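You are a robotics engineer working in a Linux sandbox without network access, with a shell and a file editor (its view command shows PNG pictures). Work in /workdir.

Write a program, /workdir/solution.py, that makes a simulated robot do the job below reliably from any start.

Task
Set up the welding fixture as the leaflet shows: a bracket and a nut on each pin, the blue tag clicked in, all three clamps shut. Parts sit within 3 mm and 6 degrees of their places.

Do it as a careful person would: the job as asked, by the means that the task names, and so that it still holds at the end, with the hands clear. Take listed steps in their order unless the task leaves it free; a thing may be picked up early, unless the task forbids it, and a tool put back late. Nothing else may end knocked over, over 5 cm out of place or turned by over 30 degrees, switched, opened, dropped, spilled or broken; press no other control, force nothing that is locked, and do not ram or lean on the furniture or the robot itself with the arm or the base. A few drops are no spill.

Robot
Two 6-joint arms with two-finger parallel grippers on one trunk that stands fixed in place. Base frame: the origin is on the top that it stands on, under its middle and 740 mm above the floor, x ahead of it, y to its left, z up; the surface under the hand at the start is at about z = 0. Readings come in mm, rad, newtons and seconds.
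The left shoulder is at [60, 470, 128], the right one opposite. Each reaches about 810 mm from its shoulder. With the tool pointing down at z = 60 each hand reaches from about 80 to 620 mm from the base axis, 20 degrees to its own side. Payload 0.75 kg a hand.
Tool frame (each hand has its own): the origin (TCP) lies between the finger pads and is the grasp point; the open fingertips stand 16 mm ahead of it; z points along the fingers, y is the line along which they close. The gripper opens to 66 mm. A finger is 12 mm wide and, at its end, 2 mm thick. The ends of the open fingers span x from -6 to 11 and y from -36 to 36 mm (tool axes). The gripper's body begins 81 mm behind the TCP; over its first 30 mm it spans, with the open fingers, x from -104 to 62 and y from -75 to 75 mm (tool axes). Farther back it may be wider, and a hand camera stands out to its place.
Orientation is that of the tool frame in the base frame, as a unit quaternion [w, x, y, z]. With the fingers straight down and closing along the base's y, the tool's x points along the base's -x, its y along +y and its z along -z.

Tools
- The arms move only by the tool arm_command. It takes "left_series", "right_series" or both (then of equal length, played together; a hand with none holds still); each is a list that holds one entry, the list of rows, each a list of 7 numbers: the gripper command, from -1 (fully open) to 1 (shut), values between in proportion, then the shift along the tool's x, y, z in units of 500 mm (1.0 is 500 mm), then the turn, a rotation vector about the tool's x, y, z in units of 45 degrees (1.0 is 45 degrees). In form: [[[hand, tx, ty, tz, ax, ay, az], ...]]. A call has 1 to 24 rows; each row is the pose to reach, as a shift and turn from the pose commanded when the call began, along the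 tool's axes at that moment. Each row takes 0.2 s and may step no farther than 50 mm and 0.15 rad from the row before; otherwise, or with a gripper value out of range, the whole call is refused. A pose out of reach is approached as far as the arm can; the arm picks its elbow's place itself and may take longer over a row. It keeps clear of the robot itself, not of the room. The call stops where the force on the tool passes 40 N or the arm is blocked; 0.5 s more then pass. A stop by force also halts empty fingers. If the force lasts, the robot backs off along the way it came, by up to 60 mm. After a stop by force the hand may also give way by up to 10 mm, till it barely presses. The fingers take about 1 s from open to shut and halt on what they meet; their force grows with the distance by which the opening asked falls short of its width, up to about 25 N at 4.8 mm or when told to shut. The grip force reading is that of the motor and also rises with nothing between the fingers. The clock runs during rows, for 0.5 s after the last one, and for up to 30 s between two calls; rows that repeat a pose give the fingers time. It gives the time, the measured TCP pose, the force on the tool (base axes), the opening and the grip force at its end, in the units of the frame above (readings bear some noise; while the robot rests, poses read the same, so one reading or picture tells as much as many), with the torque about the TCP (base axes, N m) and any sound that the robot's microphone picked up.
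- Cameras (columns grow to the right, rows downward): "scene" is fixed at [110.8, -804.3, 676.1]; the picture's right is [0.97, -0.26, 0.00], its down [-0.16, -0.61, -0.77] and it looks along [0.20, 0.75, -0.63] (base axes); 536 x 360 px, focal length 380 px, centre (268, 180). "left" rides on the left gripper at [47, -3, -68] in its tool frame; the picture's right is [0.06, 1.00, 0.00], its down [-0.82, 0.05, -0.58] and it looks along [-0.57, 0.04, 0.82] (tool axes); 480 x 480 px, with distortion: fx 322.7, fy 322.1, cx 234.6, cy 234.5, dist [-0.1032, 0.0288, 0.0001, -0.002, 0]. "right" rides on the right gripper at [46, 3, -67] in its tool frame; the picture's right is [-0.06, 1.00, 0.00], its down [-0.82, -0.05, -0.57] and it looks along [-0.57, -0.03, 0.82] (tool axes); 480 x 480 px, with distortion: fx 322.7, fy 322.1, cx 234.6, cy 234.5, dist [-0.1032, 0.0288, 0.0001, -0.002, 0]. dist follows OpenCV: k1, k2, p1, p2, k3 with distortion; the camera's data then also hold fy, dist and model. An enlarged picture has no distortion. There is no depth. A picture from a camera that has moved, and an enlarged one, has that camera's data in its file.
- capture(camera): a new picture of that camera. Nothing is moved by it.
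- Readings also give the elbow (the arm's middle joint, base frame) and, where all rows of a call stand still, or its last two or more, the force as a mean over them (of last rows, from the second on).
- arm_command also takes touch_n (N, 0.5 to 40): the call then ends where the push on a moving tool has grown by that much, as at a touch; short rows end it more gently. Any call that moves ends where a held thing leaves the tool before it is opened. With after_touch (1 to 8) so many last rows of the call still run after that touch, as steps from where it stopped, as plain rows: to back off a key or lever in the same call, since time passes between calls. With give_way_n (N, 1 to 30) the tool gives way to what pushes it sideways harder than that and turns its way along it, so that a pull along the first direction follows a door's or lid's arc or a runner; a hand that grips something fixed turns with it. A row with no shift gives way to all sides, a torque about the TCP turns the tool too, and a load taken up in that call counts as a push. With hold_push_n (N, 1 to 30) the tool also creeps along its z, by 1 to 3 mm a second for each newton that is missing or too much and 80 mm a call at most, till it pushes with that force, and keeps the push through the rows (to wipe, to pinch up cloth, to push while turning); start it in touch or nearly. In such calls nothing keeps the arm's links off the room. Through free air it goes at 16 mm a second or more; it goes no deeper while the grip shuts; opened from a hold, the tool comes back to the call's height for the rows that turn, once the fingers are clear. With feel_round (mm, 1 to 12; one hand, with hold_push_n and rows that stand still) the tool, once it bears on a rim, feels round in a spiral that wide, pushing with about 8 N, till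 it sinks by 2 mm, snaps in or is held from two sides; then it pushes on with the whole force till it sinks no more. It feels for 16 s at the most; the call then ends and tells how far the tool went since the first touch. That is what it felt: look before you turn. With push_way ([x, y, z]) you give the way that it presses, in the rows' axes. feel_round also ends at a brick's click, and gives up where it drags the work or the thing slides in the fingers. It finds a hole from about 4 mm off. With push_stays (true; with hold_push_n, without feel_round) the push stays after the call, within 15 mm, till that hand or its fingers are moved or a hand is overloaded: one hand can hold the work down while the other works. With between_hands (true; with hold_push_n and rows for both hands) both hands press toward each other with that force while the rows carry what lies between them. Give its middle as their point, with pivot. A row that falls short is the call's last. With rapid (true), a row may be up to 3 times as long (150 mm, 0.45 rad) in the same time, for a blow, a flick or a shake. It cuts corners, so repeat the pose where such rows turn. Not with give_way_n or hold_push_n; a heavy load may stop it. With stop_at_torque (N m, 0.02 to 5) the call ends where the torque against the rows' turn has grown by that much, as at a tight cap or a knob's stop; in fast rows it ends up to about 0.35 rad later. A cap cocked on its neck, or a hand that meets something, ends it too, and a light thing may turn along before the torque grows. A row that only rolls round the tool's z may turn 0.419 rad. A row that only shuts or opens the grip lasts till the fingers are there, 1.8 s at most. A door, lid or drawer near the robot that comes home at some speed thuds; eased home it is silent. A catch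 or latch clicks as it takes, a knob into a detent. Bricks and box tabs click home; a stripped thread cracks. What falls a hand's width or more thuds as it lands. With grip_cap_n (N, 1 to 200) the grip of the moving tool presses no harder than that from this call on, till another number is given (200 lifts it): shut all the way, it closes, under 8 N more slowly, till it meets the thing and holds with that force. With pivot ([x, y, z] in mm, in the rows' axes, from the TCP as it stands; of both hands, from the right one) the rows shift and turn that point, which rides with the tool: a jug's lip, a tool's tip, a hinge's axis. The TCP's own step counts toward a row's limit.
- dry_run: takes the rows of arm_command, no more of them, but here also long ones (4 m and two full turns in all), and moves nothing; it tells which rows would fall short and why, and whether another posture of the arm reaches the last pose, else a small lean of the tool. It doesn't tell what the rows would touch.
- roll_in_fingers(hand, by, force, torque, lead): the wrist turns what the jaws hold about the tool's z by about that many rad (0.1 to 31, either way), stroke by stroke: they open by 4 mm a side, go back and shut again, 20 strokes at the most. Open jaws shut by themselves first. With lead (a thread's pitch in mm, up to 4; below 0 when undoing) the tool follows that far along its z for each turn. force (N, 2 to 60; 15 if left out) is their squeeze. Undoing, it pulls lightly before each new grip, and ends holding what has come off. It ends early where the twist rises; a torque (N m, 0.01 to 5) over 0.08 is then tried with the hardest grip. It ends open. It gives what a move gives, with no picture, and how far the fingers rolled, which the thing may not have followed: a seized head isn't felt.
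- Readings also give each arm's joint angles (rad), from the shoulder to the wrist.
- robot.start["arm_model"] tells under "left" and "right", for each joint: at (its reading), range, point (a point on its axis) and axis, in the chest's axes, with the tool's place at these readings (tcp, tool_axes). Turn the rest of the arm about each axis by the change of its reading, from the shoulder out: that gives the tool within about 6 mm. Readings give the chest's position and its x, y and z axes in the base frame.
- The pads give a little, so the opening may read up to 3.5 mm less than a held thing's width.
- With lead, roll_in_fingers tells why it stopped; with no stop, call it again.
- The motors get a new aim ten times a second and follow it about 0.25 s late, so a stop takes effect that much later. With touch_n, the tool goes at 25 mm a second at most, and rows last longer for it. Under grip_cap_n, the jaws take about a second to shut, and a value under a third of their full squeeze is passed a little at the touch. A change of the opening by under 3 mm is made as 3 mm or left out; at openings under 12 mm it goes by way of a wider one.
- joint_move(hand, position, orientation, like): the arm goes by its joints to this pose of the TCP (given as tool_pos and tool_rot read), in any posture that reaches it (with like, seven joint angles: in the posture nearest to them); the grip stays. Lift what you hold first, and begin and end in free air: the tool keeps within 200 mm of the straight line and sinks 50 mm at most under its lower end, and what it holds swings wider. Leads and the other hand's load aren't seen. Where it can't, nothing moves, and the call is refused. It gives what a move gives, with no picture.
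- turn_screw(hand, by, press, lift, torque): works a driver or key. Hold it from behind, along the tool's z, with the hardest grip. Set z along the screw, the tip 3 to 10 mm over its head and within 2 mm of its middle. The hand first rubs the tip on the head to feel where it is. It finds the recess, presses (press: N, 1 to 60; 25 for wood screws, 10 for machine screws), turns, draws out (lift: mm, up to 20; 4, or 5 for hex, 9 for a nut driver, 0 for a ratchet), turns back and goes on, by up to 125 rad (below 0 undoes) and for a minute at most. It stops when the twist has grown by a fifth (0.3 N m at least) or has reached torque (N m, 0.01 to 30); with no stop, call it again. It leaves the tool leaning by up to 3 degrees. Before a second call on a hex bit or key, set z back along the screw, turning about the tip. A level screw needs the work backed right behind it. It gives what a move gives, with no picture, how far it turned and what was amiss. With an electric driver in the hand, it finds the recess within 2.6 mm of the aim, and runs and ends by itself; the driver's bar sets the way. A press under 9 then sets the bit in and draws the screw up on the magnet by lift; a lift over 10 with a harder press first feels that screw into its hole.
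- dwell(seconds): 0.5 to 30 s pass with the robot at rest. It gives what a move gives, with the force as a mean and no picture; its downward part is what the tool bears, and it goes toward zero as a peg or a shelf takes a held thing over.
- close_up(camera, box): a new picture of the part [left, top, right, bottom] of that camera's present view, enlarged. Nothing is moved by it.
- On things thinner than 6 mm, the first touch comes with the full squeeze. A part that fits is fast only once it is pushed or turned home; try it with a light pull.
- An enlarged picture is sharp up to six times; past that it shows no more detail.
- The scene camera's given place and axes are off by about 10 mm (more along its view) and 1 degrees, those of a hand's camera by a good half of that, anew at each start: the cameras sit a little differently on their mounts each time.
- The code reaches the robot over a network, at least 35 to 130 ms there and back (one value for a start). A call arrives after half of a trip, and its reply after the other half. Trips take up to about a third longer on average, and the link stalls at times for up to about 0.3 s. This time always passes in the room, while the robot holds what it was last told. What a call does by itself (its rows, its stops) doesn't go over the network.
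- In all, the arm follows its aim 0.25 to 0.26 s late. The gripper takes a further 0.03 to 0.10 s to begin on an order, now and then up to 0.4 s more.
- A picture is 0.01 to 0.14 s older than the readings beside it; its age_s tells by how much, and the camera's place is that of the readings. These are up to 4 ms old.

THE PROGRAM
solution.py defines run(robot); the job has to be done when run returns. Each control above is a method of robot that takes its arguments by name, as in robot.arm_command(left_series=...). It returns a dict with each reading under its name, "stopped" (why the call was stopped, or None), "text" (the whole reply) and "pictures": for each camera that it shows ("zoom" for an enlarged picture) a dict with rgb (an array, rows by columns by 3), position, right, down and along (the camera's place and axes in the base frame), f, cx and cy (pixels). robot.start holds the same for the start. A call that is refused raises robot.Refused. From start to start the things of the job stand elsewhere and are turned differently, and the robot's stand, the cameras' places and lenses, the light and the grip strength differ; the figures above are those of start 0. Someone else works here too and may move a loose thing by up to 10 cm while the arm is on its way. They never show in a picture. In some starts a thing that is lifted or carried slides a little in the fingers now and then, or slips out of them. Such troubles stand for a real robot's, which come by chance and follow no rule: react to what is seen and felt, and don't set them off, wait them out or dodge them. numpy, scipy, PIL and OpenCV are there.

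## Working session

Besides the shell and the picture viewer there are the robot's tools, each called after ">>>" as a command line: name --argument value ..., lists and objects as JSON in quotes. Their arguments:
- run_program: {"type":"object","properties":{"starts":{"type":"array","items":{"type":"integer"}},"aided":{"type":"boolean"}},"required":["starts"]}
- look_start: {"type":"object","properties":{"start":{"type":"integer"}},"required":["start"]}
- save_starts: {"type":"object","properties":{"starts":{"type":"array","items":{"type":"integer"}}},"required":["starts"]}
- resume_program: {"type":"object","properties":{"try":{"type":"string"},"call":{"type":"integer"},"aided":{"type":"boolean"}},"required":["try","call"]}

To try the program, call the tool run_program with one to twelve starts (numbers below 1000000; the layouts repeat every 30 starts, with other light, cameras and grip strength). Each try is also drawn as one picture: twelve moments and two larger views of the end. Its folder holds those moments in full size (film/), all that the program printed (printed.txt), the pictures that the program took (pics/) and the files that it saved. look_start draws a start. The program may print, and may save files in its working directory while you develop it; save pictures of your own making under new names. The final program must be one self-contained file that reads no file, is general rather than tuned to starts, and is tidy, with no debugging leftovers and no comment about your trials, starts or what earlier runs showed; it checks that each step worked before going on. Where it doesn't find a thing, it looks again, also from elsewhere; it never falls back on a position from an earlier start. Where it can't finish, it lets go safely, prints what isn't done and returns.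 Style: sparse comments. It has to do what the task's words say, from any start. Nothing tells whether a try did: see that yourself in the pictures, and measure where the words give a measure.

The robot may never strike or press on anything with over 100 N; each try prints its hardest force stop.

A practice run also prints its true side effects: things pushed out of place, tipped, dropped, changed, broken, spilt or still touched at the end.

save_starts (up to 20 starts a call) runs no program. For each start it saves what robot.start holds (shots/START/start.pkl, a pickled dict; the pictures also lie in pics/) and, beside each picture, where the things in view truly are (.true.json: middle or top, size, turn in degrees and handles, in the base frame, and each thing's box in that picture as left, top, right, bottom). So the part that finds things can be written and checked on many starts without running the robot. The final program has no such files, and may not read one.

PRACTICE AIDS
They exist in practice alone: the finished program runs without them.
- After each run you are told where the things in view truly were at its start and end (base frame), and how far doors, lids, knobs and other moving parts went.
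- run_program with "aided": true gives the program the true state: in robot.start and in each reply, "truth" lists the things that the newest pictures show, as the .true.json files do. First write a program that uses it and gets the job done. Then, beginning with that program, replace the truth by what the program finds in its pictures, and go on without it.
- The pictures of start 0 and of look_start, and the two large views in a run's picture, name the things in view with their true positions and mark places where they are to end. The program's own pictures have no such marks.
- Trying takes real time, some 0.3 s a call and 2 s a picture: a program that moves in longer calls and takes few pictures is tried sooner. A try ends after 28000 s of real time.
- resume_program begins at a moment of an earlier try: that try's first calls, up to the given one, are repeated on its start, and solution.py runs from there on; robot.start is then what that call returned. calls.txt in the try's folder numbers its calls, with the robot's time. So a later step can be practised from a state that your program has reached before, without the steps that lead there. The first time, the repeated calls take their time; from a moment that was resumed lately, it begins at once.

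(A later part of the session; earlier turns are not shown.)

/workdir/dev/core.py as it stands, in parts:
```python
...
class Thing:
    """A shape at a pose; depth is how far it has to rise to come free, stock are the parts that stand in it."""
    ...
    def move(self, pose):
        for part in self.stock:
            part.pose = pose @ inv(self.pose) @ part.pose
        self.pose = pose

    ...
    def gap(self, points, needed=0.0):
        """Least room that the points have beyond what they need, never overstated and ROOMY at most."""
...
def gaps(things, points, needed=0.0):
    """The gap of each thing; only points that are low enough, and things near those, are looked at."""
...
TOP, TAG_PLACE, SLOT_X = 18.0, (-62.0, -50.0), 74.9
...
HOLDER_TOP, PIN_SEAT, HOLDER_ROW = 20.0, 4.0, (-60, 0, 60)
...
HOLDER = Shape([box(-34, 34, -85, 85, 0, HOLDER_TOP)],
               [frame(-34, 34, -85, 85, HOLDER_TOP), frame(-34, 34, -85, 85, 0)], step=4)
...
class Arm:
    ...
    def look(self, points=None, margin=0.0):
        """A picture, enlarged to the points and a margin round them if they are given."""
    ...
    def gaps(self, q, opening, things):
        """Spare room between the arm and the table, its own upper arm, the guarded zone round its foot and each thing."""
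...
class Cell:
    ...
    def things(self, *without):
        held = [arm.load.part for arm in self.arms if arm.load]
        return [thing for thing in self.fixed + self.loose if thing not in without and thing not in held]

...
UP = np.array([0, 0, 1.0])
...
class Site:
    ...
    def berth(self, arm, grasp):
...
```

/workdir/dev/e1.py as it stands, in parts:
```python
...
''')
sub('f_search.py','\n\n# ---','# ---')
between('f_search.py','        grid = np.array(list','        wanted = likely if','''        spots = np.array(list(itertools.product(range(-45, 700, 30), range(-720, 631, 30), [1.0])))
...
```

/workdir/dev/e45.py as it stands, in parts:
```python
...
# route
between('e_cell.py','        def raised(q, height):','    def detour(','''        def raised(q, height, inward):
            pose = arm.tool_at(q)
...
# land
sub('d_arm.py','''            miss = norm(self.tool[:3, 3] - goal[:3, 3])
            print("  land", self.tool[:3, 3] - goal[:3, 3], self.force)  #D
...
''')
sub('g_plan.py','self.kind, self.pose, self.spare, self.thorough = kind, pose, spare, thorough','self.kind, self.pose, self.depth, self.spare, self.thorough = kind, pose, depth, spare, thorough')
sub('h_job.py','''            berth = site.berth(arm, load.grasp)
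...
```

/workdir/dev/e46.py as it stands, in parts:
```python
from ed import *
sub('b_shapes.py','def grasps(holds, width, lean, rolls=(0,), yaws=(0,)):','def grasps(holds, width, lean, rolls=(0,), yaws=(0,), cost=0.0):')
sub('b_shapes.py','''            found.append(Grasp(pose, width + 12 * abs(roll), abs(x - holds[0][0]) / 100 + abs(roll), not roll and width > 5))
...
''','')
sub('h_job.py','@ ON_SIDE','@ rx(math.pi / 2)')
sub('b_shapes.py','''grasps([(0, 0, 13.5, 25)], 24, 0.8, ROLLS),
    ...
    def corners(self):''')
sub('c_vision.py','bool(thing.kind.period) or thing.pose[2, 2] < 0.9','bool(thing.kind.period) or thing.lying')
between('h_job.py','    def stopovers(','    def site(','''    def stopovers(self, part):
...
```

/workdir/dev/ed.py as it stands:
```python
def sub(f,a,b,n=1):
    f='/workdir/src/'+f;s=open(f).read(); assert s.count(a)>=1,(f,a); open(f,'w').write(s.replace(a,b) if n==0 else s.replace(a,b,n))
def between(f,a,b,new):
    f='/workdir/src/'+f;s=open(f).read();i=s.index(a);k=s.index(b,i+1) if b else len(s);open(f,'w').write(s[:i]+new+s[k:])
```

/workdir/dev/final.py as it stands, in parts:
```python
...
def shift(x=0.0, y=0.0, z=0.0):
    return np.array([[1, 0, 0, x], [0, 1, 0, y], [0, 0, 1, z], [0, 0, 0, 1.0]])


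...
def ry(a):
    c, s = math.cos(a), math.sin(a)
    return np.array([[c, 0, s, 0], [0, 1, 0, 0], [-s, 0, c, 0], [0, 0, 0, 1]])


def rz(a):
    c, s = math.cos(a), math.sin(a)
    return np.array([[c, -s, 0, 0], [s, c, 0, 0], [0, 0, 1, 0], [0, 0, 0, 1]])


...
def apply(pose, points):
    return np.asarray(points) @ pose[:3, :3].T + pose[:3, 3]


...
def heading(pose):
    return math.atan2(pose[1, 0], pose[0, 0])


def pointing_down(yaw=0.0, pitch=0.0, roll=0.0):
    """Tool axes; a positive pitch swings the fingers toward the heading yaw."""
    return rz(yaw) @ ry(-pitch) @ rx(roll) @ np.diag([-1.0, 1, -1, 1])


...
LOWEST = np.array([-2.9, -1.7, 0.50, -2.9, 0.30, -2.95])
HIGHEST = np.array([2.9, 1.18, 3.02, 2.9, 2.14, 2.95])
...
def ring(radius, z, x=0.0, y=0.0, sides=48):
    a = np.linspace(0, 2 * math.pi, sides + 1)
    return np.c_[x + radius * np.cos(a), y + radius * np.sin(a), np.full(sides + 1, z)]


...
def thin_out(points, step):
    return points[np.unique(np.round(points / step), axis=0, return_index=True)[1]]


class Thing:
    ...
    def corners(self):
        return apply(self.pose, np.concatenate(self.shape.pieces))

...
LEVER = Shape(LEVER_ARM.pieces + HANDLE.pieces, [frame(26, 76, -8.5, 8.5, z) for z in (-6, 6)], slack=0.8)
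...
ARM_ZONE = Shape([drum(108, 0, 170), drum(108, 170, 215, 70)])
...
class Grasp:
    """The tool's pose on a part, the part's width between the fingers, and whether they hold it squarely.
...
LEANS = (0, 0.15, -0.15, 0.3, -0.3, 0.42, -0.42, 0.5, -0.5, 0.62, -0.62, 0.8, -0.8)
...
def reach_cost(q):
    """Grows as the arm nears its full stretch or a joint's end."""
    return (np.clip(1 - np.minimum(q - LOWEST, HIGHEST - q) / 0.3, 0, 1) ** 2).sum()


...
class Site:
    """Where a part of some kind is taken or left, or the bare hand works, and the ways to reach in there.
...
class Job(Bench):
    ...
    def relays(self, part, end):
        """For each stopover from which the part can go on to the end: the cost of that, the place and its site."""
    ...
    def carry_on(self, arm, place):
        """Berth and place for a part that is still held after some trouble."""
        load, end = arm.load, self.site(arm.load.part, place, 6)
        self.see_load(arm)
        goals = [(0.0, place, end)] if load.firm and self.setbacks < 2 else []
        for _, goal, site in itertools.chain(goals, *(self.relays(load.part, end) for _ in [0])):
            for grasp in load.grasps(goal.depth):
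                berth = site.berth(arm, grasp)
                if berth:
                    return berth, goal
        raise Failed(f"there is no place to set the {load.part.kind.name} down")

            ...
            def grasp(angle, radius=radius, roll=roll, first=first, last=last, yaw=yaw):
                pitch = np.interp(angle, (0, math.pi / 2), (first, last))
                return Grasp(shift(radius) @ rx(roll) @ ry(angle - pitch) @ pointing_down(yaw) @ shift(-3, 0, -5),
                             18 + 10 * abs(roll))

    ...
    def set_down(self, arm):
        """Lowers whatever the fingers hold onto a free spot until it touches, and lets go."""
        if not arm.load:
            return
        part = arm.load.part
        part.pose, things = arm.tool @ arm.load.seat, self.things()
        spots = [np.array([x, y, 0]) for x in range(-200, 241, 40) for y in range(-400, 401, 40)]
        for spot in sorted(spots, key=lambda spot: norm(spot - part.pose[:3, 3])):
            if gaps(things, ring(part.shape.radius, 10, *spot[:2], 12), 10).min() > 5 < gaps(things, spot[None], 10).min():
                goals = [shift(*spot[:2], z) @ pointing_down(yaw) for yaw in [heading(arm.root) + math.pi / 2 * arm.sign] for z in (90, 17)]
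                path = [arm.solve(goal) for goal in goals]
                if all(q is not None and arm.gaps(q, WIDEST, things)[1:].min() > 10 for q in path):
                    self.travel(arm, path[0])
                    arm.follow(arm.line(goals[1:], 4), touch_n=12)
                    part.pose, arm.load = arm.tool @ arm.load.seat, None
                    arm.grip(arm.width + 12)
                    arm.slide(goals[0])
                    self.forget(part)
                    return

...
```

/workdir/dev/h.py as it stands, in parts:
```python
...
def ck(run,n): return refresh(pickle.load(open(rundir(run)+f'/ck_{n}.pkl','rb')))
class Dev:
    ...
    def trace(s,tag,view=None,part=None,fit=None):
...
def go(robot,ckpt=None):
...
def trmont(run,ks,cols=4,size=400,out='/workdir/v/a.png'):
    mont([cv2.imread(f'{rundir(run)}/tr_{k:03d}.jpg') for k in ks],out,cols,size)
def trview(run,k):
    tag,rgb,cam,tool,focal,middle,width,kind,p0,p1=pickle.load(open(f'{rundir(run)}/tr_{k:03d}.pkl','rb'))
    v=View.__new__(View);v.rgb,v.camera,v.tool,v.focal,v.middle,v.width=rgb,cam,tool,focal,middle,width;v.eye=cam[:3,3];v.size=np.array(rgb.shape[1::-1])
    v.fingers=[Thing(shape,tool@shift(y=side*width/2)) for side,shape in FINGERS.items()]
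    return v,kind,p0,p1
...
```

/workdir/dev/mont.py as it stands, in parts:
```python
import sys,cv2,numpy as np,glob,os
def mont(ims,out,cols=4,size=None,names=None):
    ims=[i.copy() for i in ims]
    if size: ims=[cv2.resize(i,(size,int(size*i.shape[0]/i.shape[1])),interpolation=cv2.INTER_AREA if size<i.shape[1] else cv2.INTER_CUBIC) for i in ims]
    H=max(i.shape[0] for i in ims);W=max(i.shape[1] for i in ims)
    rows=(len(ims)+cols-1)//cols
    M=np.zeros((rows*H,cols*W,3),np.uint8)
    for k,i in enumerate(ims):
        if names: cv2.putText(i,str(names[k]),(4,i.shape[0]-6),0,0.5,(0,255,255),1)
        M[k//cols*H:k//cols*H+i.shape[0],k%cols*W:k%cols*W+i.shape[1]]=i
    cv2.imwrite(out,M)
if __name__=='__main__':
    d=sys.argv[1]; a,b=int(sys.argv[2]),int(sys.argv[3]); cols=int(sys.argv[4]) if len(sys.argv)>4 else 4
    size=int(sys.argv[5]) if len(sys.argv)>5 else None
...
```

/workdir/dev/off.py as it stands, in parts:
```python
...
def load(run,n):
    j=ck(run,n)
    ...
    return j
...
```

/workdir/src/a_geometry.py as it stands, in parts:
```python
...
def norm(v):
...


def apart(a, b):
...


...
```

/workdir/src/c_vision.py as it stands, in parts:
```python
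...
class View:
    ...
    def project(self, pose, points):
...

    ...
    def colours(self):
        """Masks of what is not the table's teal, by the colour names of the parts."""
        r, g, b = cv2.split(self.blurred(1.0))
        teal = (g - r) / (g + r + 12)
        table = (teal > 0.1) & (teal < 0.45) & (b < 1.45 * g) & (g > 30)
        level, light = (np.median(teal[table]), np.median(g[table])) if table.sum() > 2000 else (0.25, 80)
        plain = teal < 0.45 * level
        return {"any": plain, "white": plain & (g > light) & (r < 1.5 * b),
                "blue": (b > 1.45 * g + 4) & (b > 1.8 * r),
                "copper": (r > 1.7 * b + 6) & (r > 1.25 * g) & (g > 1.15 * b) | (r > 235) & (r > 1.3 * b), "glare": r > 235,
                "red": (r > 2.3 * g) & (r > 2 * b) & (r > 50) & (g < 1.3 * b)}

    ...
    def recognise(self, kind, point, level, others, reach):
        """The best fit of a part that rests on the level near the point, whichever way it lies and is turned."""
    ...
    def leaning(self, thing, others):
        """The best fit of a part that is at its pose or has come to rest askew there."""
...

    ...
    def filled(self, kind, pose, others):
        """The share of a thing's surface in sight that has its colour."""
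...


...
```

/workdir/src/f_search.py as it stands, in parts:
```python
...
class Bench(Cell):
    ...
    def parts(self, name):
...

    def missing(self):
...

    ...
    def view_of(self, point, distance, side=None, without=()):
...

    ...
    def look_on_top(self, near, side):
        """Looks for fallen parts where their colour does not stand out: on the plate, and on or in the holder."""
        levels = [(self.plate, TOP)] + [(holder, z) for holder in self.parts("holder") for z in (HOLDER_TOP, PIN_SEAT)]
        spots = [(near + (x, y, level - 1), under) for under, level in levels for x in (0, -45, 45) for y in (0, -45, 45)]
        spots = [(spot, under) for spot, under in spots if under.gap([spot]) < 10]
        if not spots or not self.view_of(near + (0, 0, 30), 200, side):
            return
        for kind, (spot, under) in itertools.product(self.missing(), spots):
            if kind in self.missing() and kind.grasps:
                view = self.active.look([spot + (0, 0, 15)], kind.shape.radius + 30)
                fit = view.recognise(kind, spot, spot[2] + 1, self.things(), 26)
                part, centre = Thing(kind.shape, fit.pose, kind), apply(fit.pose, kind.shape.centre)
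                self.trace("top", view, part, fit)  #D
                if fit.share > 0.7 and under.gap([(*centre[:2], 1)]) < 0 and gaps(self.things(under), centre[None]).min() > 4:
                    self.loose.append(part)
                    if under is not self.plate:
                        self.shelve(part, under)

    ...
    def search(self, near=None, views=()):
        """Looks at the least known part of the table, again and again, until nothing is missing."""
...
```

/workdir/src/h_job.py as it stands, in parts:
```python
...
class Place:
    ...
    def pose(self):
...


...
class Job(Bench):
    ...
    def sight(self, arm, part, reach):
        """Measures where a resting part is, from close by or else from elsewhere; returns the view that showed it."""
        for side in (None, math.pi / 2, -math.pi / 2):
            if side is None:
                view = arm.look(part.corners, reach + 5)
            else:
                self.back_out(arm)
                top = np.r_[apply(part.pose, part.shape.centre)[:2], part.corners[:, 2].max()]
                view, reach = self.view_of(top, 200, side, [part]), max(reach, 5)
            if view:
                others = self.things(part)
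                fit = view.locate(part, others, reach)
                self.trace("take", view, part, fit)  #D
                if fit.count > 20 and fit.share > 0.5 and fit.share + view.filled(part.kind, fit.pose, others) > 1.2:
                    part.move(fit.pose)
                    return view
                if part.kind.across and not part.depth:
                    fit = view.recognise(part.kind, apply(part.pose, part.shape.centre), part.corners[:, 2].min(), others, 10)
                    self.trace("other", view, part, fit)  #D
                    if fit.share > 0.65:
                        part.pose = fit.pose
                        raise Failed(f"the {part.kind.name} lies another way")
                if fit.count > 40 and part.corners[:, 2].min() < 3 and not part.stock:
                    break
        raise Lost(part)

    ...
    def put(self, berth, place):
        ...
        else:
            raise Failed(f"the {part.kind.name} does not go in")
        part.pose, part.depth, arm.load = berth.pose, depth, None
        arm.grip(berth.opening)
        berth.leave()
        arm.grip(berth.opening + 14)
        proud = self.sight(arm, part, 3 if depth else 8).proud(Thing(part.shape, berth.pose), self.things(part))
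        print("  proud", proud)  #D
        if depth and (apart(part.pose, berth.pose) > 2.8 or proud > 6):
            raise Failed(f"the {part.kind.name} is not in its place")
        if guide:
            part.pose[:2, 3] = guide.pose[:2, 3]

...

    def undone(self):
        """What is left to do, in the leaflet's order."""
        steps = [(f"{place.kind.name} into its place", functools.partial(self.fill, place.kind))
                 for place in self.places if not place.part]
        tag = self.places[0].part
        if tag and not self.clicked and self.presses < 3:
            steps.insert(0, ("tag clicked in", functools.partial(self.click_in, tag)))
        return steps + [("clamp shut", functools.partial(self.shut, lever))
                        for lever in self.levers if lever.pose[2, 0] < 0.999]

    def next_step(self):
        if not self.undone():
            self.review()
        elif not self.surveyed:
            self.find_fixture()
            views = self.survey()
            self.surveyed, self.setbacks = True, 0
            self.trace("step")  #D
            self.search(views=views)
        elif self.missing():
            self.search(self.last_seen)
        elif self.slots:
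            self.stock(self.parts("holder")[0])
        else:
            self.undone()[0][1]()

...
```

```bash
cd /workdir/dev; python3 -c "
from h import *
trmont('048_start83',[23,27,28],3,360)"; awk '$1>=255 && $1<=325' ../runs/048_start83/trace.txt | grep -v -E "ckpt" | cut -c1-110
```

```text
257 #22 take electrode r [0.0 -0.1 0.2 0.0 -0.0 -0.0] 153 1.00 0.98 x2.7
258 trouble: a pose is out of reach
323 move electrode right True 1.04 24
```

View /workdir/v/a.png

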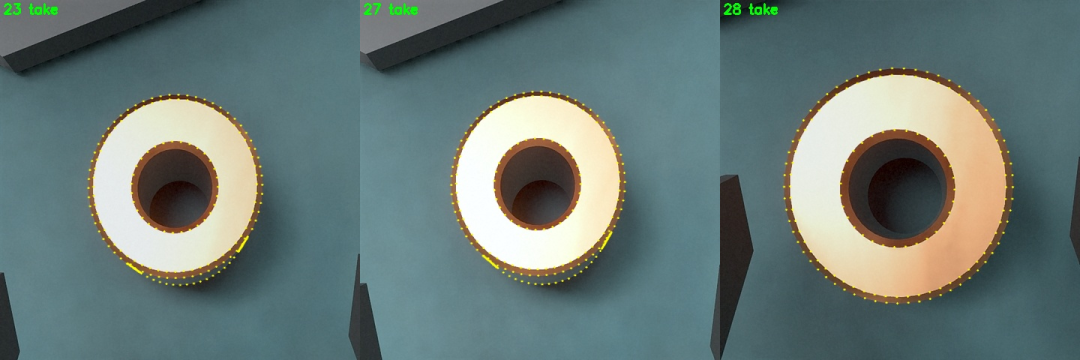

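```bash
cd /workdir/dev; python3 - <<'E'
from h import *
v,kind,p0,p1=trview('048_start83',23)
u=v.project(p1,np.array([[11,0,30],[0,11,30],[-11,0,30],[0,-11,30.]])).astype(int)
print([v.rgb[y,x] for x,y in u], v.rgb.reshape(-1,3).max(0))
E
python3 - <<'E'
from ed import *
sub('c_vision.py','''"copper": (r > 1.7 * b + 6) & (r > 1.25 * g) & (g > 1.15 * b) | (r > 235) & (r > 1.3 * b), "glare": r > 235,
                "red": (r > 2.3 * g) & (r > 2 * b) & (r > 50) & (g < 1.3 * b)}''','''"copper": (r > 1.7 * b + 6) & (r > 1.25 * g) & (g > 1.15 * b) | (r > 220) & (r > 1.3 * b),
                "red": (r > 2.3 * g) & (r > 2 * b) & (r > 50) & (g < 1.3 * b), "glare": r > 215}''')
sub('h_job.py','''                if fit.count > 20 and fit.share > 0.5 and fit.share + view.filled(part.kind, fit.pose, others) > 1.2:
                    part.move(fit.pose)
                    return view
                if part.kind.across and not part.depth:''','''                if fit.count > 20 and fit.share > max(0.5, 1.2 - max(0.35, view.filled(part.kind, fit.pose, others))):
                    part.move(fit.pose)
                    return view
                if part.depth:
                    fit = view.leaning(part, others)
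                    self.trace("lean", view, part, fit)  #D
                    if fit.count > 40 and fit.share > 0.7:
                        part.pose = fit.pose
                        return view
                elif part.kind.across:''')
sub('h_job.py','''        if depth and (apart(part.pose, berth.pose) > 2.8 or proud > 6):''','''        if depth and (apart(part.pose, berth.pose) > 2.8 or proud > 6 or part.pose[2, 2] < 0.996):''')
sub('h_job.py','''    def undone(self):''','''    def look_in_place(self):
        """Looks whether a part that got away above its place has fallen in there."""
        for place in self.places:
            part = Thing(place.kind.shape, place.pose, place.kind)
            if (not place.part and part.kind in self.missing() and norm((part.pose[:3, 3] - self.last_seen)[:2]) < 45
                    and self.view_of(part.pose[:3, 3], 200)):
                view = self.active.look(part.corners, 12)
                fit = view.leaning(part, self.things())
                self.trace("lean", view, part, fit)  #D
                if fit.count > 40 and fit.share > 0.7:
                    part.pose, part.depth, self.errand = fit.pose, place.depth, (part, place)
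                    self.loose.append(part)

    def undone(self):''')
sub('h_job.py','''            self.search(self.last_seen)
''','''            if self.last_seen is not None:
                self.look_in_place()
            self.search(self.last_seen)
''')
sub('f_search.py','''        """Looks for fallen parts where their colour does not stand out: on the plate, and on or in the holder."""
        levels = [(self.plate, TOP)] + [(holder, z) for holder in self.parts("holder") for z in (HOLDER_TOP, PIN_SEAT)]
''','''        """Looks for fallen parts where their colour does not stand out: on the plate, the holder or a bracket."""
        levels = [(self.plate, TOP)] + [(holder, z) for holder in self.parts("holder") for z in (HOLDER_TOP, PIN_SEAT)]
        levels += [(bracket, bracket.pose[2, 3] + 2) for bracket in self.parts("bracket")]
''')
sub('f_search.py','''                if fit.share > 0.7 and under.gap([(*centre[:2], 1)]) < 0 and gaps(self.things(under), centre[None]).min() > 4:
                    self.loose.append(part)
                    if under is not self.plate:''','''                borne = under.gap([(*centre[:2], spot[2])]) < 1
                if fit.share > 0.7 and borne and gaps(self.things(under), centre[None]).min() > 4:
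                    self.loose.append(part)
                    if under.shape is HOLDER:''')
E
grep -n "def apart" -A8 ../src/a_geometry.py; cat drop.py; cat build.py; grep -n "^261\|^252\|^250" ../runs/048_start63/trace.txt; sed -n 240,256p ../runs/048_start63/calls.txt | cut -c1-120
```

```text
[array([221, 227, 211], dtype=uint8), array([217, 197, 151], dtype=uint8), array([220, 221, 186], dtype=uint8), array([220, 226, 226], dtype=uint8)] [247 233 231]
73:def apart(a, b):
74-    return norm(a[:2, 3] - b[:2, 3])
75-
76-
77-def heading(pose):
78-    return math.atan2(pose[1, 0], pose[0, 0])
79-
80-
81-def pointing_down(yaw=0.0, pitch=0.0, roll=0.0):
import sys,os; os.environ['OMP_NUM_THREADS']='1'; os.environ['OPENBLAS_NUM_THREADS']='1'; sys.path.insert(0,'/workdir/dev')
from h import *
def run(robot):
    cv2.setNumThreads(1)
    skipping(); dropping(dict(tag=1,electrode=1,pin=3,block=1,bracket=1,nut=3),int(abs(robot.start['left_tool_pos'][1])*10)+1)
    und=Job.undone
    Job.undone=lambda j:[s for s in und(j) if s[0]!='clamp shut']
    Job.review=lambda j:setattr(j,'reviewed',True)
    go(robot)
import glob,sys,re
src='\n\n\n'.join(open(f).read().strip('\n') for f in sorted(glob.glob('/workdir/src/[a-z]_*.py')))+'\n'
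open('/workdir/dev/core.py','w').write(src)
clean=''.join(l for l in src.splitlines(True) if not l.rstrip().endswith('#D'))
clean=re.sub(r'\n{4,}','\n\n\n',clean)
open('/workdir/dev/final.py','w').write(clean)
compile(clean,'final','exec')
if 'final' in sys.argv: open('/workdir/solution.py','w').write(clean)
if 'dev' in sys.argv: open('/workdir/solution.py','w').write('''import sys,os; os.environ['OMP_NUM_THREADS']='1'; os.environ['OPENBLAS_NUM_THREADS']='1'; sys.path.insert(0,'/workdir/dev')
from h import *
def run(robot): cv2.setNumThreads(1); go(robot)
''')
74:252 #39 take electrode r [-5.3 -1.0 0.2 0.0 -0.0 -0.0] 179 0.47 0.97 x3.7
78:261 ckpt step
240 469.1 s dwell
241 469.1 s close_up
242 471.0 s arm_command
243 472.4 s arm_command
244 473.7 s arm_command
245 475.1 s arm_command
246 476.4 s arm_command
247 478.9 s arm_command
248 480.1 s arm_command
249 481.1 s dwell
250 482.2 s dwell
251 483.2 s dwell
252 483.3 s close_up
253 485.7 s arm_command
254 486.9 s arm_command
255 488.0 s dwell
256 488.0 s capture
```

```bash
cd /workdir/dev; python3 build.py; python3 names.py final.py; cat > ../solution.py <<'E'
import sys,os; os.environ['OMP_NUM_THREADS']='1'; os.environ['OPENBLAS_NUM_THREADS']='1'; sys.path.insert(0,'/workdir/dev')
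from h import *
def run(robot):
    cv2.setNumThreads(1)
    und=Job.undone
    Job.undone=lambda j:[s for s in und(j) if s[0].startswith('electrode') and not j.places[1].part]
    Job.review=lambda j:setattr(j,'reviewed',True)
    go(robot,('048_start63',261))
E
```

```text
unused globals ['__doc__', 'run']
attrs never read []
attrs never set []
long lines [199, 956, 1416, 1876] lines 1982
```

>>> resume_program --try "048_start63" --call 261

```text
start 63: the program ran to its end; ended at 2042 s after 877 calls; force stops 0; side effects: none; picture: runs/049_start63/film.png
truly, at the start (base frame, mm): copper electrode middle [293.0, -446.0, 15.0], turned -43.0 degrees; black locating pin middle [236.0, -151.0, 31.0], turned -95.0 degrees; white rest block middle [255.0, -299.0, 21.0], turned -41.0 degrees; bracket blank middle [131.0, 185.0, 17.0], turned -86.0 degrees; weld nut middle [239.0, -115.0, 24.0], turned -95.0 degrees; copper electrode middle [77.0, -199.0, 15.0], turned -126.0 degrees; black locating pin middle [296.0, -156.0, 31.0], turned -95.0 degrees; white rest block middle [512.0, -191.0, 21.0], turned 151.0 degrees; bracket blank middle [280.0, 382.0, 17.0], turned -78.0 degrees; weld nut middle [299.0, -120.0, 24.0], turned -95.0 degrees; copper electrode middle [146.0, -167.0, 15.0], turned -171.0 degrees; black locating pin middle [356.0, -161.0, 31.0], turned -95.0 degrees; white rest block middle [189.0, -289.0, 21.0], turned 89.0 degrees; bracket blank middle [410.0, 427.0, 17.0], turned 69.0 degrees; weld nut middle [359.0, -125.0, 24.0], turned -95.0 degrees; blue data tag middle [169.0, 17.0, 13.0], turned 168.0 degrees
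truly, at the end (base frame, mm): copper electrode middle [294.0, -3.0, 26.0], turned 39.0 degrees; black locating pin middle [236.0, -151.0, 31.0], turned -95.0 degrees; white rest block middle [255.0, -299.0, 21.0], turned -41.0 degrees; bracket blank middle [131.0, 185.0, 17.0], turned -86.0 degrees; copper electrode middle [77.0, -199.0, 15.0], turned -126.0 degrees; black locating pin middle [296.0, -156.0, 31.0], turned -95.0 degrees; white rest block middle [512.0, -191.0, 21.0], turned 151.0 degrees; bracket blank middle [280.0, 382.0, 17.0], turned -78.0 degrees; copper electrode middle [146.0, -167.0, 15.0], turned -171.0 degrees; black locating pin middle [356.0, -161.0, 31.0], turned -95.0 degrees; white rest block middle [189.0, -289.0, 21.0], turned 89.0 degrees; bracket blank middle [410.0, 427.0, 17.0], turned 69.0 degrees; blue data tag middle [233.0, 50.0, 21.0], turned 169.0 degrees; left red clamp middle [454.0, 200.0, 79.0], turned to 90.0 degrees (shut 0.0, open 90.0); pin and nut holder middle [298.0, -138.0, 13.0], turned -95.0 degrees; middle red clamp middle [454.0, 100.0, 79.0], turned to 90.0 degrees (shut 0.0, open 90.0)
truly, parts that move: right red clamp turns from 0 (shut) to 90 (open) degrees: 90 at the start, 90 to 90 on the way, 90 at the end; left red clamp turns from 0 (shut) to 90 (open) degrees: 90 at the start, 90 to 90 on the way, 90 at the end; middle red clamp turns from 0 (shut) to 90 (open) degrees: 90 at the start, 90 to 90 on the way, 90 at the end
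376 trouble: not found: electrode
503 trouble: not found: electrode
624 trouble: not found: electrode
752 trouble: not found: electrode
878 trouble: not found: electrode
1000 trouble: not found: electrode
1136 trouble: not found: electrode
giving up not found: electrode
['electrode into its place', 'electrode into its place', 'electrode into its place']
```

```bash
cd /workdir/dev; head -8 ../runs/049_start63/trace.txt | cut -c1-140; grep lean ../runs/049_start63/trace.txt | head -3; python3 - <<'E'
from h import *
j=ck('048_start63',261);print(j.last_seen,[k.name for k in j.missing()],j.places[1].kind is j.missing()[0], j.places[1].pose[:3,3], j.mirages)
E
```

```text
261 ckpt step
264 #1 search r ['electrode']
267 #2 search r ['electrode']
272 #3 top electrode r [0.0 0.0 0.0 0.0 0.0 0.0] 232 0.27 0.89 x2.6
274 #4 top electrode r [0.0 -0.0 0.0 0.0 0.0 0.0] 234 0.17 0.28 x2.9
276 #5 top electrode r [0.0 0.0 0.0 0.0 0.0 0.0] 226 0.17 0.41 x2.3
278 #6 top electrode r [0.0 0.0 0.0 0.0 0.0 0.0] 176 0.14 0.22 x2.4
280 #7 top electrode r [0.0 0.0 0.0 0.0 0.0 0.0] 175 0.26 0.49 x2.6
[ -0.36 -99.16   0.  ] ['electrode'] True [   0. -100.    8.] [<core.Thing object at 0x7fa3656b95c0>, <core.Thing object at 0x7fa3656b9630>]
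```

```bash
cd /workdir/dev; python3 - <<'E'
from ed import *
sub('h_job.py','self.view_of(part.pose[:3, 3], 200)','self.view_of(part.pose[:3, 3] + 35 * UP, 180)')
E
python3 build.py; sed -i "s/    go(robot,/    Job.search=lambda j,*a,**k: 1\/(not j.missing())\n    go(robot,/" ../solution.py; cat ../solution.py | tail -3
```

```text
    Job.review=lambda j:setattr(j,'reviewed',True)
    Job.search=lambda j,*a,**k: 1/(not j.missing())
    go(robot,('048_start63',261))
```

>>> resume_program --try "048_start63" --call 261

```text
start 63: the program ran to its end; ended at 543 s after 30 calls; force stops 0; side effects: none; picture: runs/050_start63/film.png
truly, at the start (base frame, mm): copper electrode middle [293.0, -446.0, 15.0], turned -43.0 degrees; black locating pin middle [236.0, -151.0, 31.0], turned -95.0 degrees; white rest block middle [255.0, -299.0, 21.0], turned -41.0 degrees; bracket blank middle [131.0, 185.0, 17.0], turned -86.0 degrees; weld nut middle [239.0, -115.0, 24.0], turned -95.0 degrees; copper electrode middle [77.0, -199.0, 15.0], turned -126.0 degrees; black locating pin middle [296.0, -156.0, 31.0], turned -95.0 degrees; white rest block middle [512.0, -191.0, 21.0], turned 151.0 degrees; bracket blank middle [280.0, 382.0, 17.0], turned -78.0 degrees; weld nut middle [299.0, -120.0, 24.0], turned -95.0 degrees; copper electrode middle [146.0, -167.0, 15.0], turned -171.0 degrees; black locating pin middle [356.0, -161.0, 31.0], turned -95.0 degrees; white rest block middle [189.0, -289.0, 21.0], turned 89.0 degrees; bracket blank middle [410.0, 427.0, 17.0], turned 69.0 degrees; weld nut middle [359.0, -125.0, 24.0], turned -95.0 degrees; blue data tag middle [169.0, 17.0, 13.0], turned 168.0 degrees
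truly, at the end (base frame, mm): copper electrode middle [295.0, 0.0, 23.0], turned 43.0 degrees; black locating pin middle [236.0, -151.0, 31.0], turned -95.0 degrees; white rest block middle [255.0, -299.0, 21.0], turned -41.0 degrees; bracket blank middle [131.0, 185.0, 17.0], turned -86.0 degrees; copper electrode middle [77.0, -199.0, 15.0], turned -126.0 degrees; black locating pin middle [296.0, -156.0, 31.0], turned -95.0 degrees; white rest block middle [512.0, -191.0, 21.0], turned 151.0 degrees; bracket blank middle [280.0, 382.0, 17.0], turned -78.0 degrees; copper electrode middle [146.0, -167.0, 15.0], turned -171.0 degrees; black locating pin middle [356.0, -161.0, 31.0], turned -95.0 degrees; white rest block middle [189.0, -289.0, 21.0], turned 89.0 degrees; bracket blank middle [410.0, 427.0, 17.0], turned 69.0 degrees; blue data tag middle [233.0, 50.0, 21.0], turned 169.0 degrees; left red clamp middle [454.0, 200.0, 79.0], turned to 90.0 degrees (shut 0.0, open 90.0); pin and nut holder middle [298.0, -138.0, 13.0], turned -95.0 degrees; middle red clamp middle [454.0, 100.0, 79.0], turned to 90.0 degrees (shut 0.0, open 90.0)
truly, parts that move: left red clamp turns from 0 (shut) to 90 (open) degrees: 90 at the start, 90 to 90 on the way, 90 at the end; middle red clamp turns from 0 (shut) to 90 (open) degrees: 90 at the start, 90 to 90 on the way, 90 at the end
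[]
```

```bash
cd /workdir/dev; python3 - <<'E'
from ed import *
sub('h_job.py','''        for _, goal, site in itertools.chain(goals, *(self.relays(load.part, end) for _ in [0])):''','''        for _, goal, site in goals + self.relays(load.part, end):''')
sub('h_job.py','''        for spot in sorted(spots, key=lambda spot: norm(spot - part.pose[:3, 3])):
            if gaps(things, ring(part.shape.radius, 10, *spot[:2], 12), 10).min() > 5 < gaps(things, spot[None], 10).min():
                goals = [shift(*spot[:2], z) @ pointing_down(yaw) for yaw in [heading(arm.root) + math.pi / 2 * arm.sign] for z in (90, 17)]
''','''        down = pointing_down(heading(arm.root) + math.pi / 2 * arm.sign)
        for spot in sorted(spots, key=lambda spot: norm(spot - part.pose[:3, 3])):
            if gaps(things, np.r_[ring(part.shape.radius, 10, *spot[:2], 12), [spot]], 10).min() > 5:
                goals = [shift(*spot[:2], z) @ down for z in (90, 17)]
''')
E
python3 build.py; awk 'length>125 {print FILENAME":"FNR": "$0}' final.py; cat ../src/a_geometry.py
```

```text
final.py:199:         return np.r_[thin_out(corners, step / 4), thin_out(np.concatenate(creases), step / 2), thin_out(np.concatenate(faces), step)]
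final.py:377:     return [Grasp(shift(z=z) @ pointing_down(0, side * math.pi / 2 + pitch) @ shift(-3, 0, depth - 16 - 5 * abs(pitch)), width)
final.py:553:         return max((self.fit(shape, pose, others, spread, span, start, axes) for span in (0.7, 2)), key=lambda fit: fit.share)
final.py:745:             pixels = [view.project(np.eye(4), apply(rz(yaw), edge) + shifts[:, None]) for edge in (border, border * (1, 1, 0))]
final.py:956:         return np.r_[(points[:, 2] - needed).min(), own, gaps([Thing(ARM_ZONE, shift(*self.root[:2, 3]))] + things, points, needed)]
final.py:1036:             aim = own[self.chance.integers(len(own))][-1] + self.chance.normal(size=6) * self.chance.uniform(0.02, 0.3) / weights
final.py:1416:                     return (1 + 2 * self.thorough) * 0.6 * max(0, 1 - tightest / 6) ** 2 + max(0, 16 - guarded) / 40 + reach_cost(q) / 2
final.py:1559:                     fit = view.recognise(part.kind, apply(part.pose, part.shape.centre), part.corners[:, 2].min(), others, 10)
final.py:1788:                 berths = [Site(others + [Thing(LEVER, pivot @ ry(-angle))], pivot @ ry(-angle), 0, 12).berth(arm, grasp(angle))
final.py:1983:     print("Not done: " + ", ".join(f"{count} x {what}" for what, count in left.items()) if left else "The fixture is set up.")
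"""Sets up the welding fixture: tag, electrodes, pins, rest blocks, brackets, nuts, clamps.

Lengths are in mm, angles in rad, poses are 4 x 4 matrices. The working frame lies on the
table under the plate's middle pocket, with x toward the clamps and z up.
"""
import collections
import copy
import functools
import itertools
import math
import re

import cv2
import numpy as np
from scipy.spatial import ConvexHull
from scipy.spatial.transform import Rotation


class Failed(Exception):
    """A step did not work."""


# ---------------------------------------------------------------- poses

def shift(x=0.0, y=0.0, z=0.0):
    return np.array([[1, 0, 0, x], [0, 1, 0, y], [0, 0, 1, z], [0, 0, 0, 1.0]])


def rx(a):
    c, s = math.cos(a), math.sin(a)
    return np.array([[1, 0, 0, 0], [0, c, -s, 0], [0, s, c, 0], [0, 0, 0, 1]])


def ry(a):
    c, s = math.cos(a), math.sin(a)
    return np.array([[c, 0, s, 0], [0, 1, 0, 0], [-s, 0, c, 0], [0, 0, 0, 1]])


def rz(a):
    c, s = math.cos(a), math.sin(a)
    return np.array([[c, -s, 0, 0], [s, c, 0, 0], [0, 0, 1, 0], [0, 0, 0, 1]])


def inv(pose):
    out = np.eye(4)
    out[:3, :3] = pose[:3, :3].T
    out[:3, 3] = -out[:3, :3] @ pose[:3, 3]
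    return out


def rotation(pose):
    return shift(*-pose[:3, 3]) @ pose


def from_vector(v):
    out = shift(*v[:3])
    out[:3, :3] = cv2.Rodrigues(np.array(v[3:], float))[0]
    return out


def to_vector(pose):
    return np.r_[pose[:3, 3], Rotation.from_matrix(pose[:3, :3]).as_rotvec()]


def apply(pose, points):
    return np.asarray(points) @ pose[:3, :3].T + pose[:3, 3]


def norm(v):
    return np.linalg.norm(v, axis=-1)


def apart(a, b):
    return norm(a[:2, 3] - b[:2, 3])


def heading(pose):
    return math.atan2(pose[1, 0], pose[0, 0])


def pointing_down(yaw=0.0, pitch=0.0, roll=0.0):
    """Tool axes; a positive pitch swings the fingers toward the heading yaw."""
    return rz(yaw) @ ry(-pitch) @ rx(roll) @ np.diag([-1.0, 1, -1, 1])


# ---------------------------------------------------------------- arm kinematics, from the shoulder

ELBOW, FOREARM, HAND = np.array([59.55, 0, 300]), 300.0, 199.7
UPPER_ARM, ELBOW_BEND = norm(ELBOW), math.atan2(ELBOW[0], ELBOW[2])
LOWEST = np.array([-2.9, -1.7, 0.50, -2.9, 0.30, -2.95])
HIGHEST = np.array([2.9, 1.18, 3.02, 2.9, 2.14, 2.95])
MASSES = ((0, 0.79, (20.7, 0, 226)), (1, 0.73, (187, 0, 0)), (2, 0.115, (47, 0, 10)), (3, 0.84, (108, 0, 18)))


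def links(q):
    upper = rz(q[0]) @ ry(q[1])
    fore = upper @ shift(*ELBOW) @ ry(q[2] - math.pi / 2)
    wrist = fore @ rx(q[3]) @ shift(FOREARM) @ ry(q[4])
    return upper, fore, wrist, wrist @ rx(q[5])


def forward(q):
    return links(q)[3] @ shift(HAND) @ ry(math.pi / 2)


def inverse(pose):
    wrist = pose[:3, 3] - HAND * pose[:3, 2]
    out = math.hypot(wrist[0], wrist[1])
    span = math.hypot(out, wrist[2])
    if not 20 < span < UPPER_ARM + FOREARM:
        return None
    at_shoulder = math.acos((UPPER_ARM ** 2 + span ** 2 - FOREARM ** 2) / (2 * UPPER_ARM * span))
    at_elbow = math.acos((UPPER_ARM ** 2 + FOREARM ** 2 - span ** 2) / (2 * UPPER_ARM * FOREARM))
    q = [math.atan2(wrist[1], wrist[0]), math.atan2(out, wrist[2]) - at_shoulder - ELBOW_BEND,
         math.pi - at_elbow + ELBOW_BEND]
    w = (rz(q[0]) @ ry(q[1] + q[2] - math.pi / 2)).T @ pose @ ry(-math.pi / 2)
    return np.array(q + [math.atan2(w[1, 0], -w[2, 0]), math.acos(np.clip(w[0, 0], -1, 1)),
                         math.atan2(w[0, 1], w[0, 2])])


def weight_torques(q):
    """Torque of the arm's own weight (N m) at the shoulder and the elbow."""
    frames = links(q)
    outward = np.array([math.cos(q[0]), math.sin(q[0]), 0])
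    torques = np.zeros(6)
    for link, mass, centre in MASSES:
        for joint in (1, 2)[:link + 1]:
            torques[joint] += 0.00981 * mass * (apply(frames[link], centre) - frames[joint - 1][:3, 3]) @ outward
    return torques
```

```bash
cd /workdir/dev; python3 - <<'E'
from ed import *
sub('b_shapes.py','''        return np.r_[thin_out(corners, step / 4), thin_out(np.concatenate(creases), step / 2), thin_out(np.concatenate(faces), step)]''',
'''        return np.r_[thin_out(corners, step / 4), thin_out(np.concatenate(creases), step / 2),
                     thin_out(np.concatenate(faces), step)]''')
sub('b_shapes.py','''    return [Grasp(shift(z=z) @ pointing_down(0, side * math.pi / 2 + pitch) @ shift(-3, 0, depth - 16 - 5 * abs(pitch)), width)
            for side in (-1, 1) for pitch in LEANS[:9]]''','''    return [Grasp(shift(z=z) @ pointing_down(0, side + pitch) @ shift(-3, 0, depth - 16 - 5 * abs(pitch)), width)
            for side in (-math.pi / 2, math.pi / 2) for pitch in LEANS[:9]]''')
sub('c_vision.py','''        return max((self.fit(shape, pose, others, spread, span, start, axes) for span in (0.7, 2)), key=lambda fit: fit.share)''',
'''        fits = [self.fit(shape, pose, others, spread, span, start, axes) for span in (0.7, 2)]
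        return max(fits, key=lambda fit: fit.share)''')
sub('c_vision.py','''            pixels = [view.project(np.eye(4), apply(rz(yaw), edge) + shifts[:, None]) for edge in (border, border * (1, 1, 0))]''',
'''            pixels = [view.project(np.eye(4), apply(rz(yaw), border * (1, 1, z)) + shifts[:, None]) for z in (1, 0)]''')
sub('d_arm.py','''        return np.r_[(points[:, 2] - needed).min(), own, gaps([Thing(ARM_ZONE, shift(*self.root[:2, 3]))] + things, points, needed)]''',
'''        zone = Thing(ARM_ZONE, shift(*self.root[:2, 3]))
        return np.r_[(points[:, 2] - needed).min(), own, gaps([zone] + things, points, needed)]''')
sub('e_cell.py','''            aim = own[self.chance.integers(len(own))][-1] + self.chance.normal(size=6) * self.chance.uniform(0.02, 0.3) / weights
            aim = np.clip(aim, LOWEST, HIGHEST)''','''            origin = own[self.chance.integers(len(own))][-1]
            aim = np.clip(origin + self.chance.normal(size=6) * self.chance.uniform(0.02, 0.3) / weights, LOWEST, HIGHEST)''')
sub('g_plan.py','''                    return (1 + 2 * self.thorough) * 0.6 * max(0, 1 - tightest / 6) ** 2 + max(0, 16 - guarded) / 40 + reach_cost(q) / 2''',
'''                    squeeze = (1.8 if self.thorough else 0.6) * max(0, 1 - tightest / 6) ** 2
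                    return squeeze + max(0, 16 - guarded) / 40 + reach_cost(q) / 2''')
sub('h_job.py','''                    fit = view.recognise(part.kind, apply(part.pose, part.shape.centre), part.corners[:, 2].min(), others, 10)''',
'''                    centre = apply(part.pose, part.shape.centre)
                    fit = view.recognise(part.kind, centre, part.corners[:, 2].min(), others, 10)''')
sub('h_job.py','''                berths = [Site(others + [Thing(LEVER, pivot @ ry(-angle))], pivot @ ry(-angle), 0, 12).berth(arm, grasp(angle))
                          for angle in (start, math.pi / 2) if room > 1]''','''                ends = [(pivot @ ry(-angle), grasp(angle)) for angle in (start, math.pi / 2) if room > 1]
                berths = [Site(others + [Thing(LEVER, pose)], pose, 0, 12).berth(arm, hold) for pose, hold in ends]''')
sub('h_job.py','''    print("Not done: " + ", ".join(f"{count} x {what}" for what, count in left.items()) if left else "The fixture is set up.")''',
'''    if left:
        print("Not done: " + ", ".join(f"{count} x {what}" for what, count in left.items()))
    else:
        print("The fixture is set up.")''')
E
python3 build.py dev; python3 names.py final.py; cat ../solution.py
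```

```text
unused globals ['__doc__', 'run']
attrs never read []
attrs never set []
long lines [] lines 1991
import sys,os; os.environ['OMP_NUM_THREADS']='1'; os.environ['OPENBLAS_NUM_THREADS']='1'; sys.path.insert(0,'/workdir/dev')
from h import *
def run(robot): cv2.setNumThreads(1); go(robot)
```

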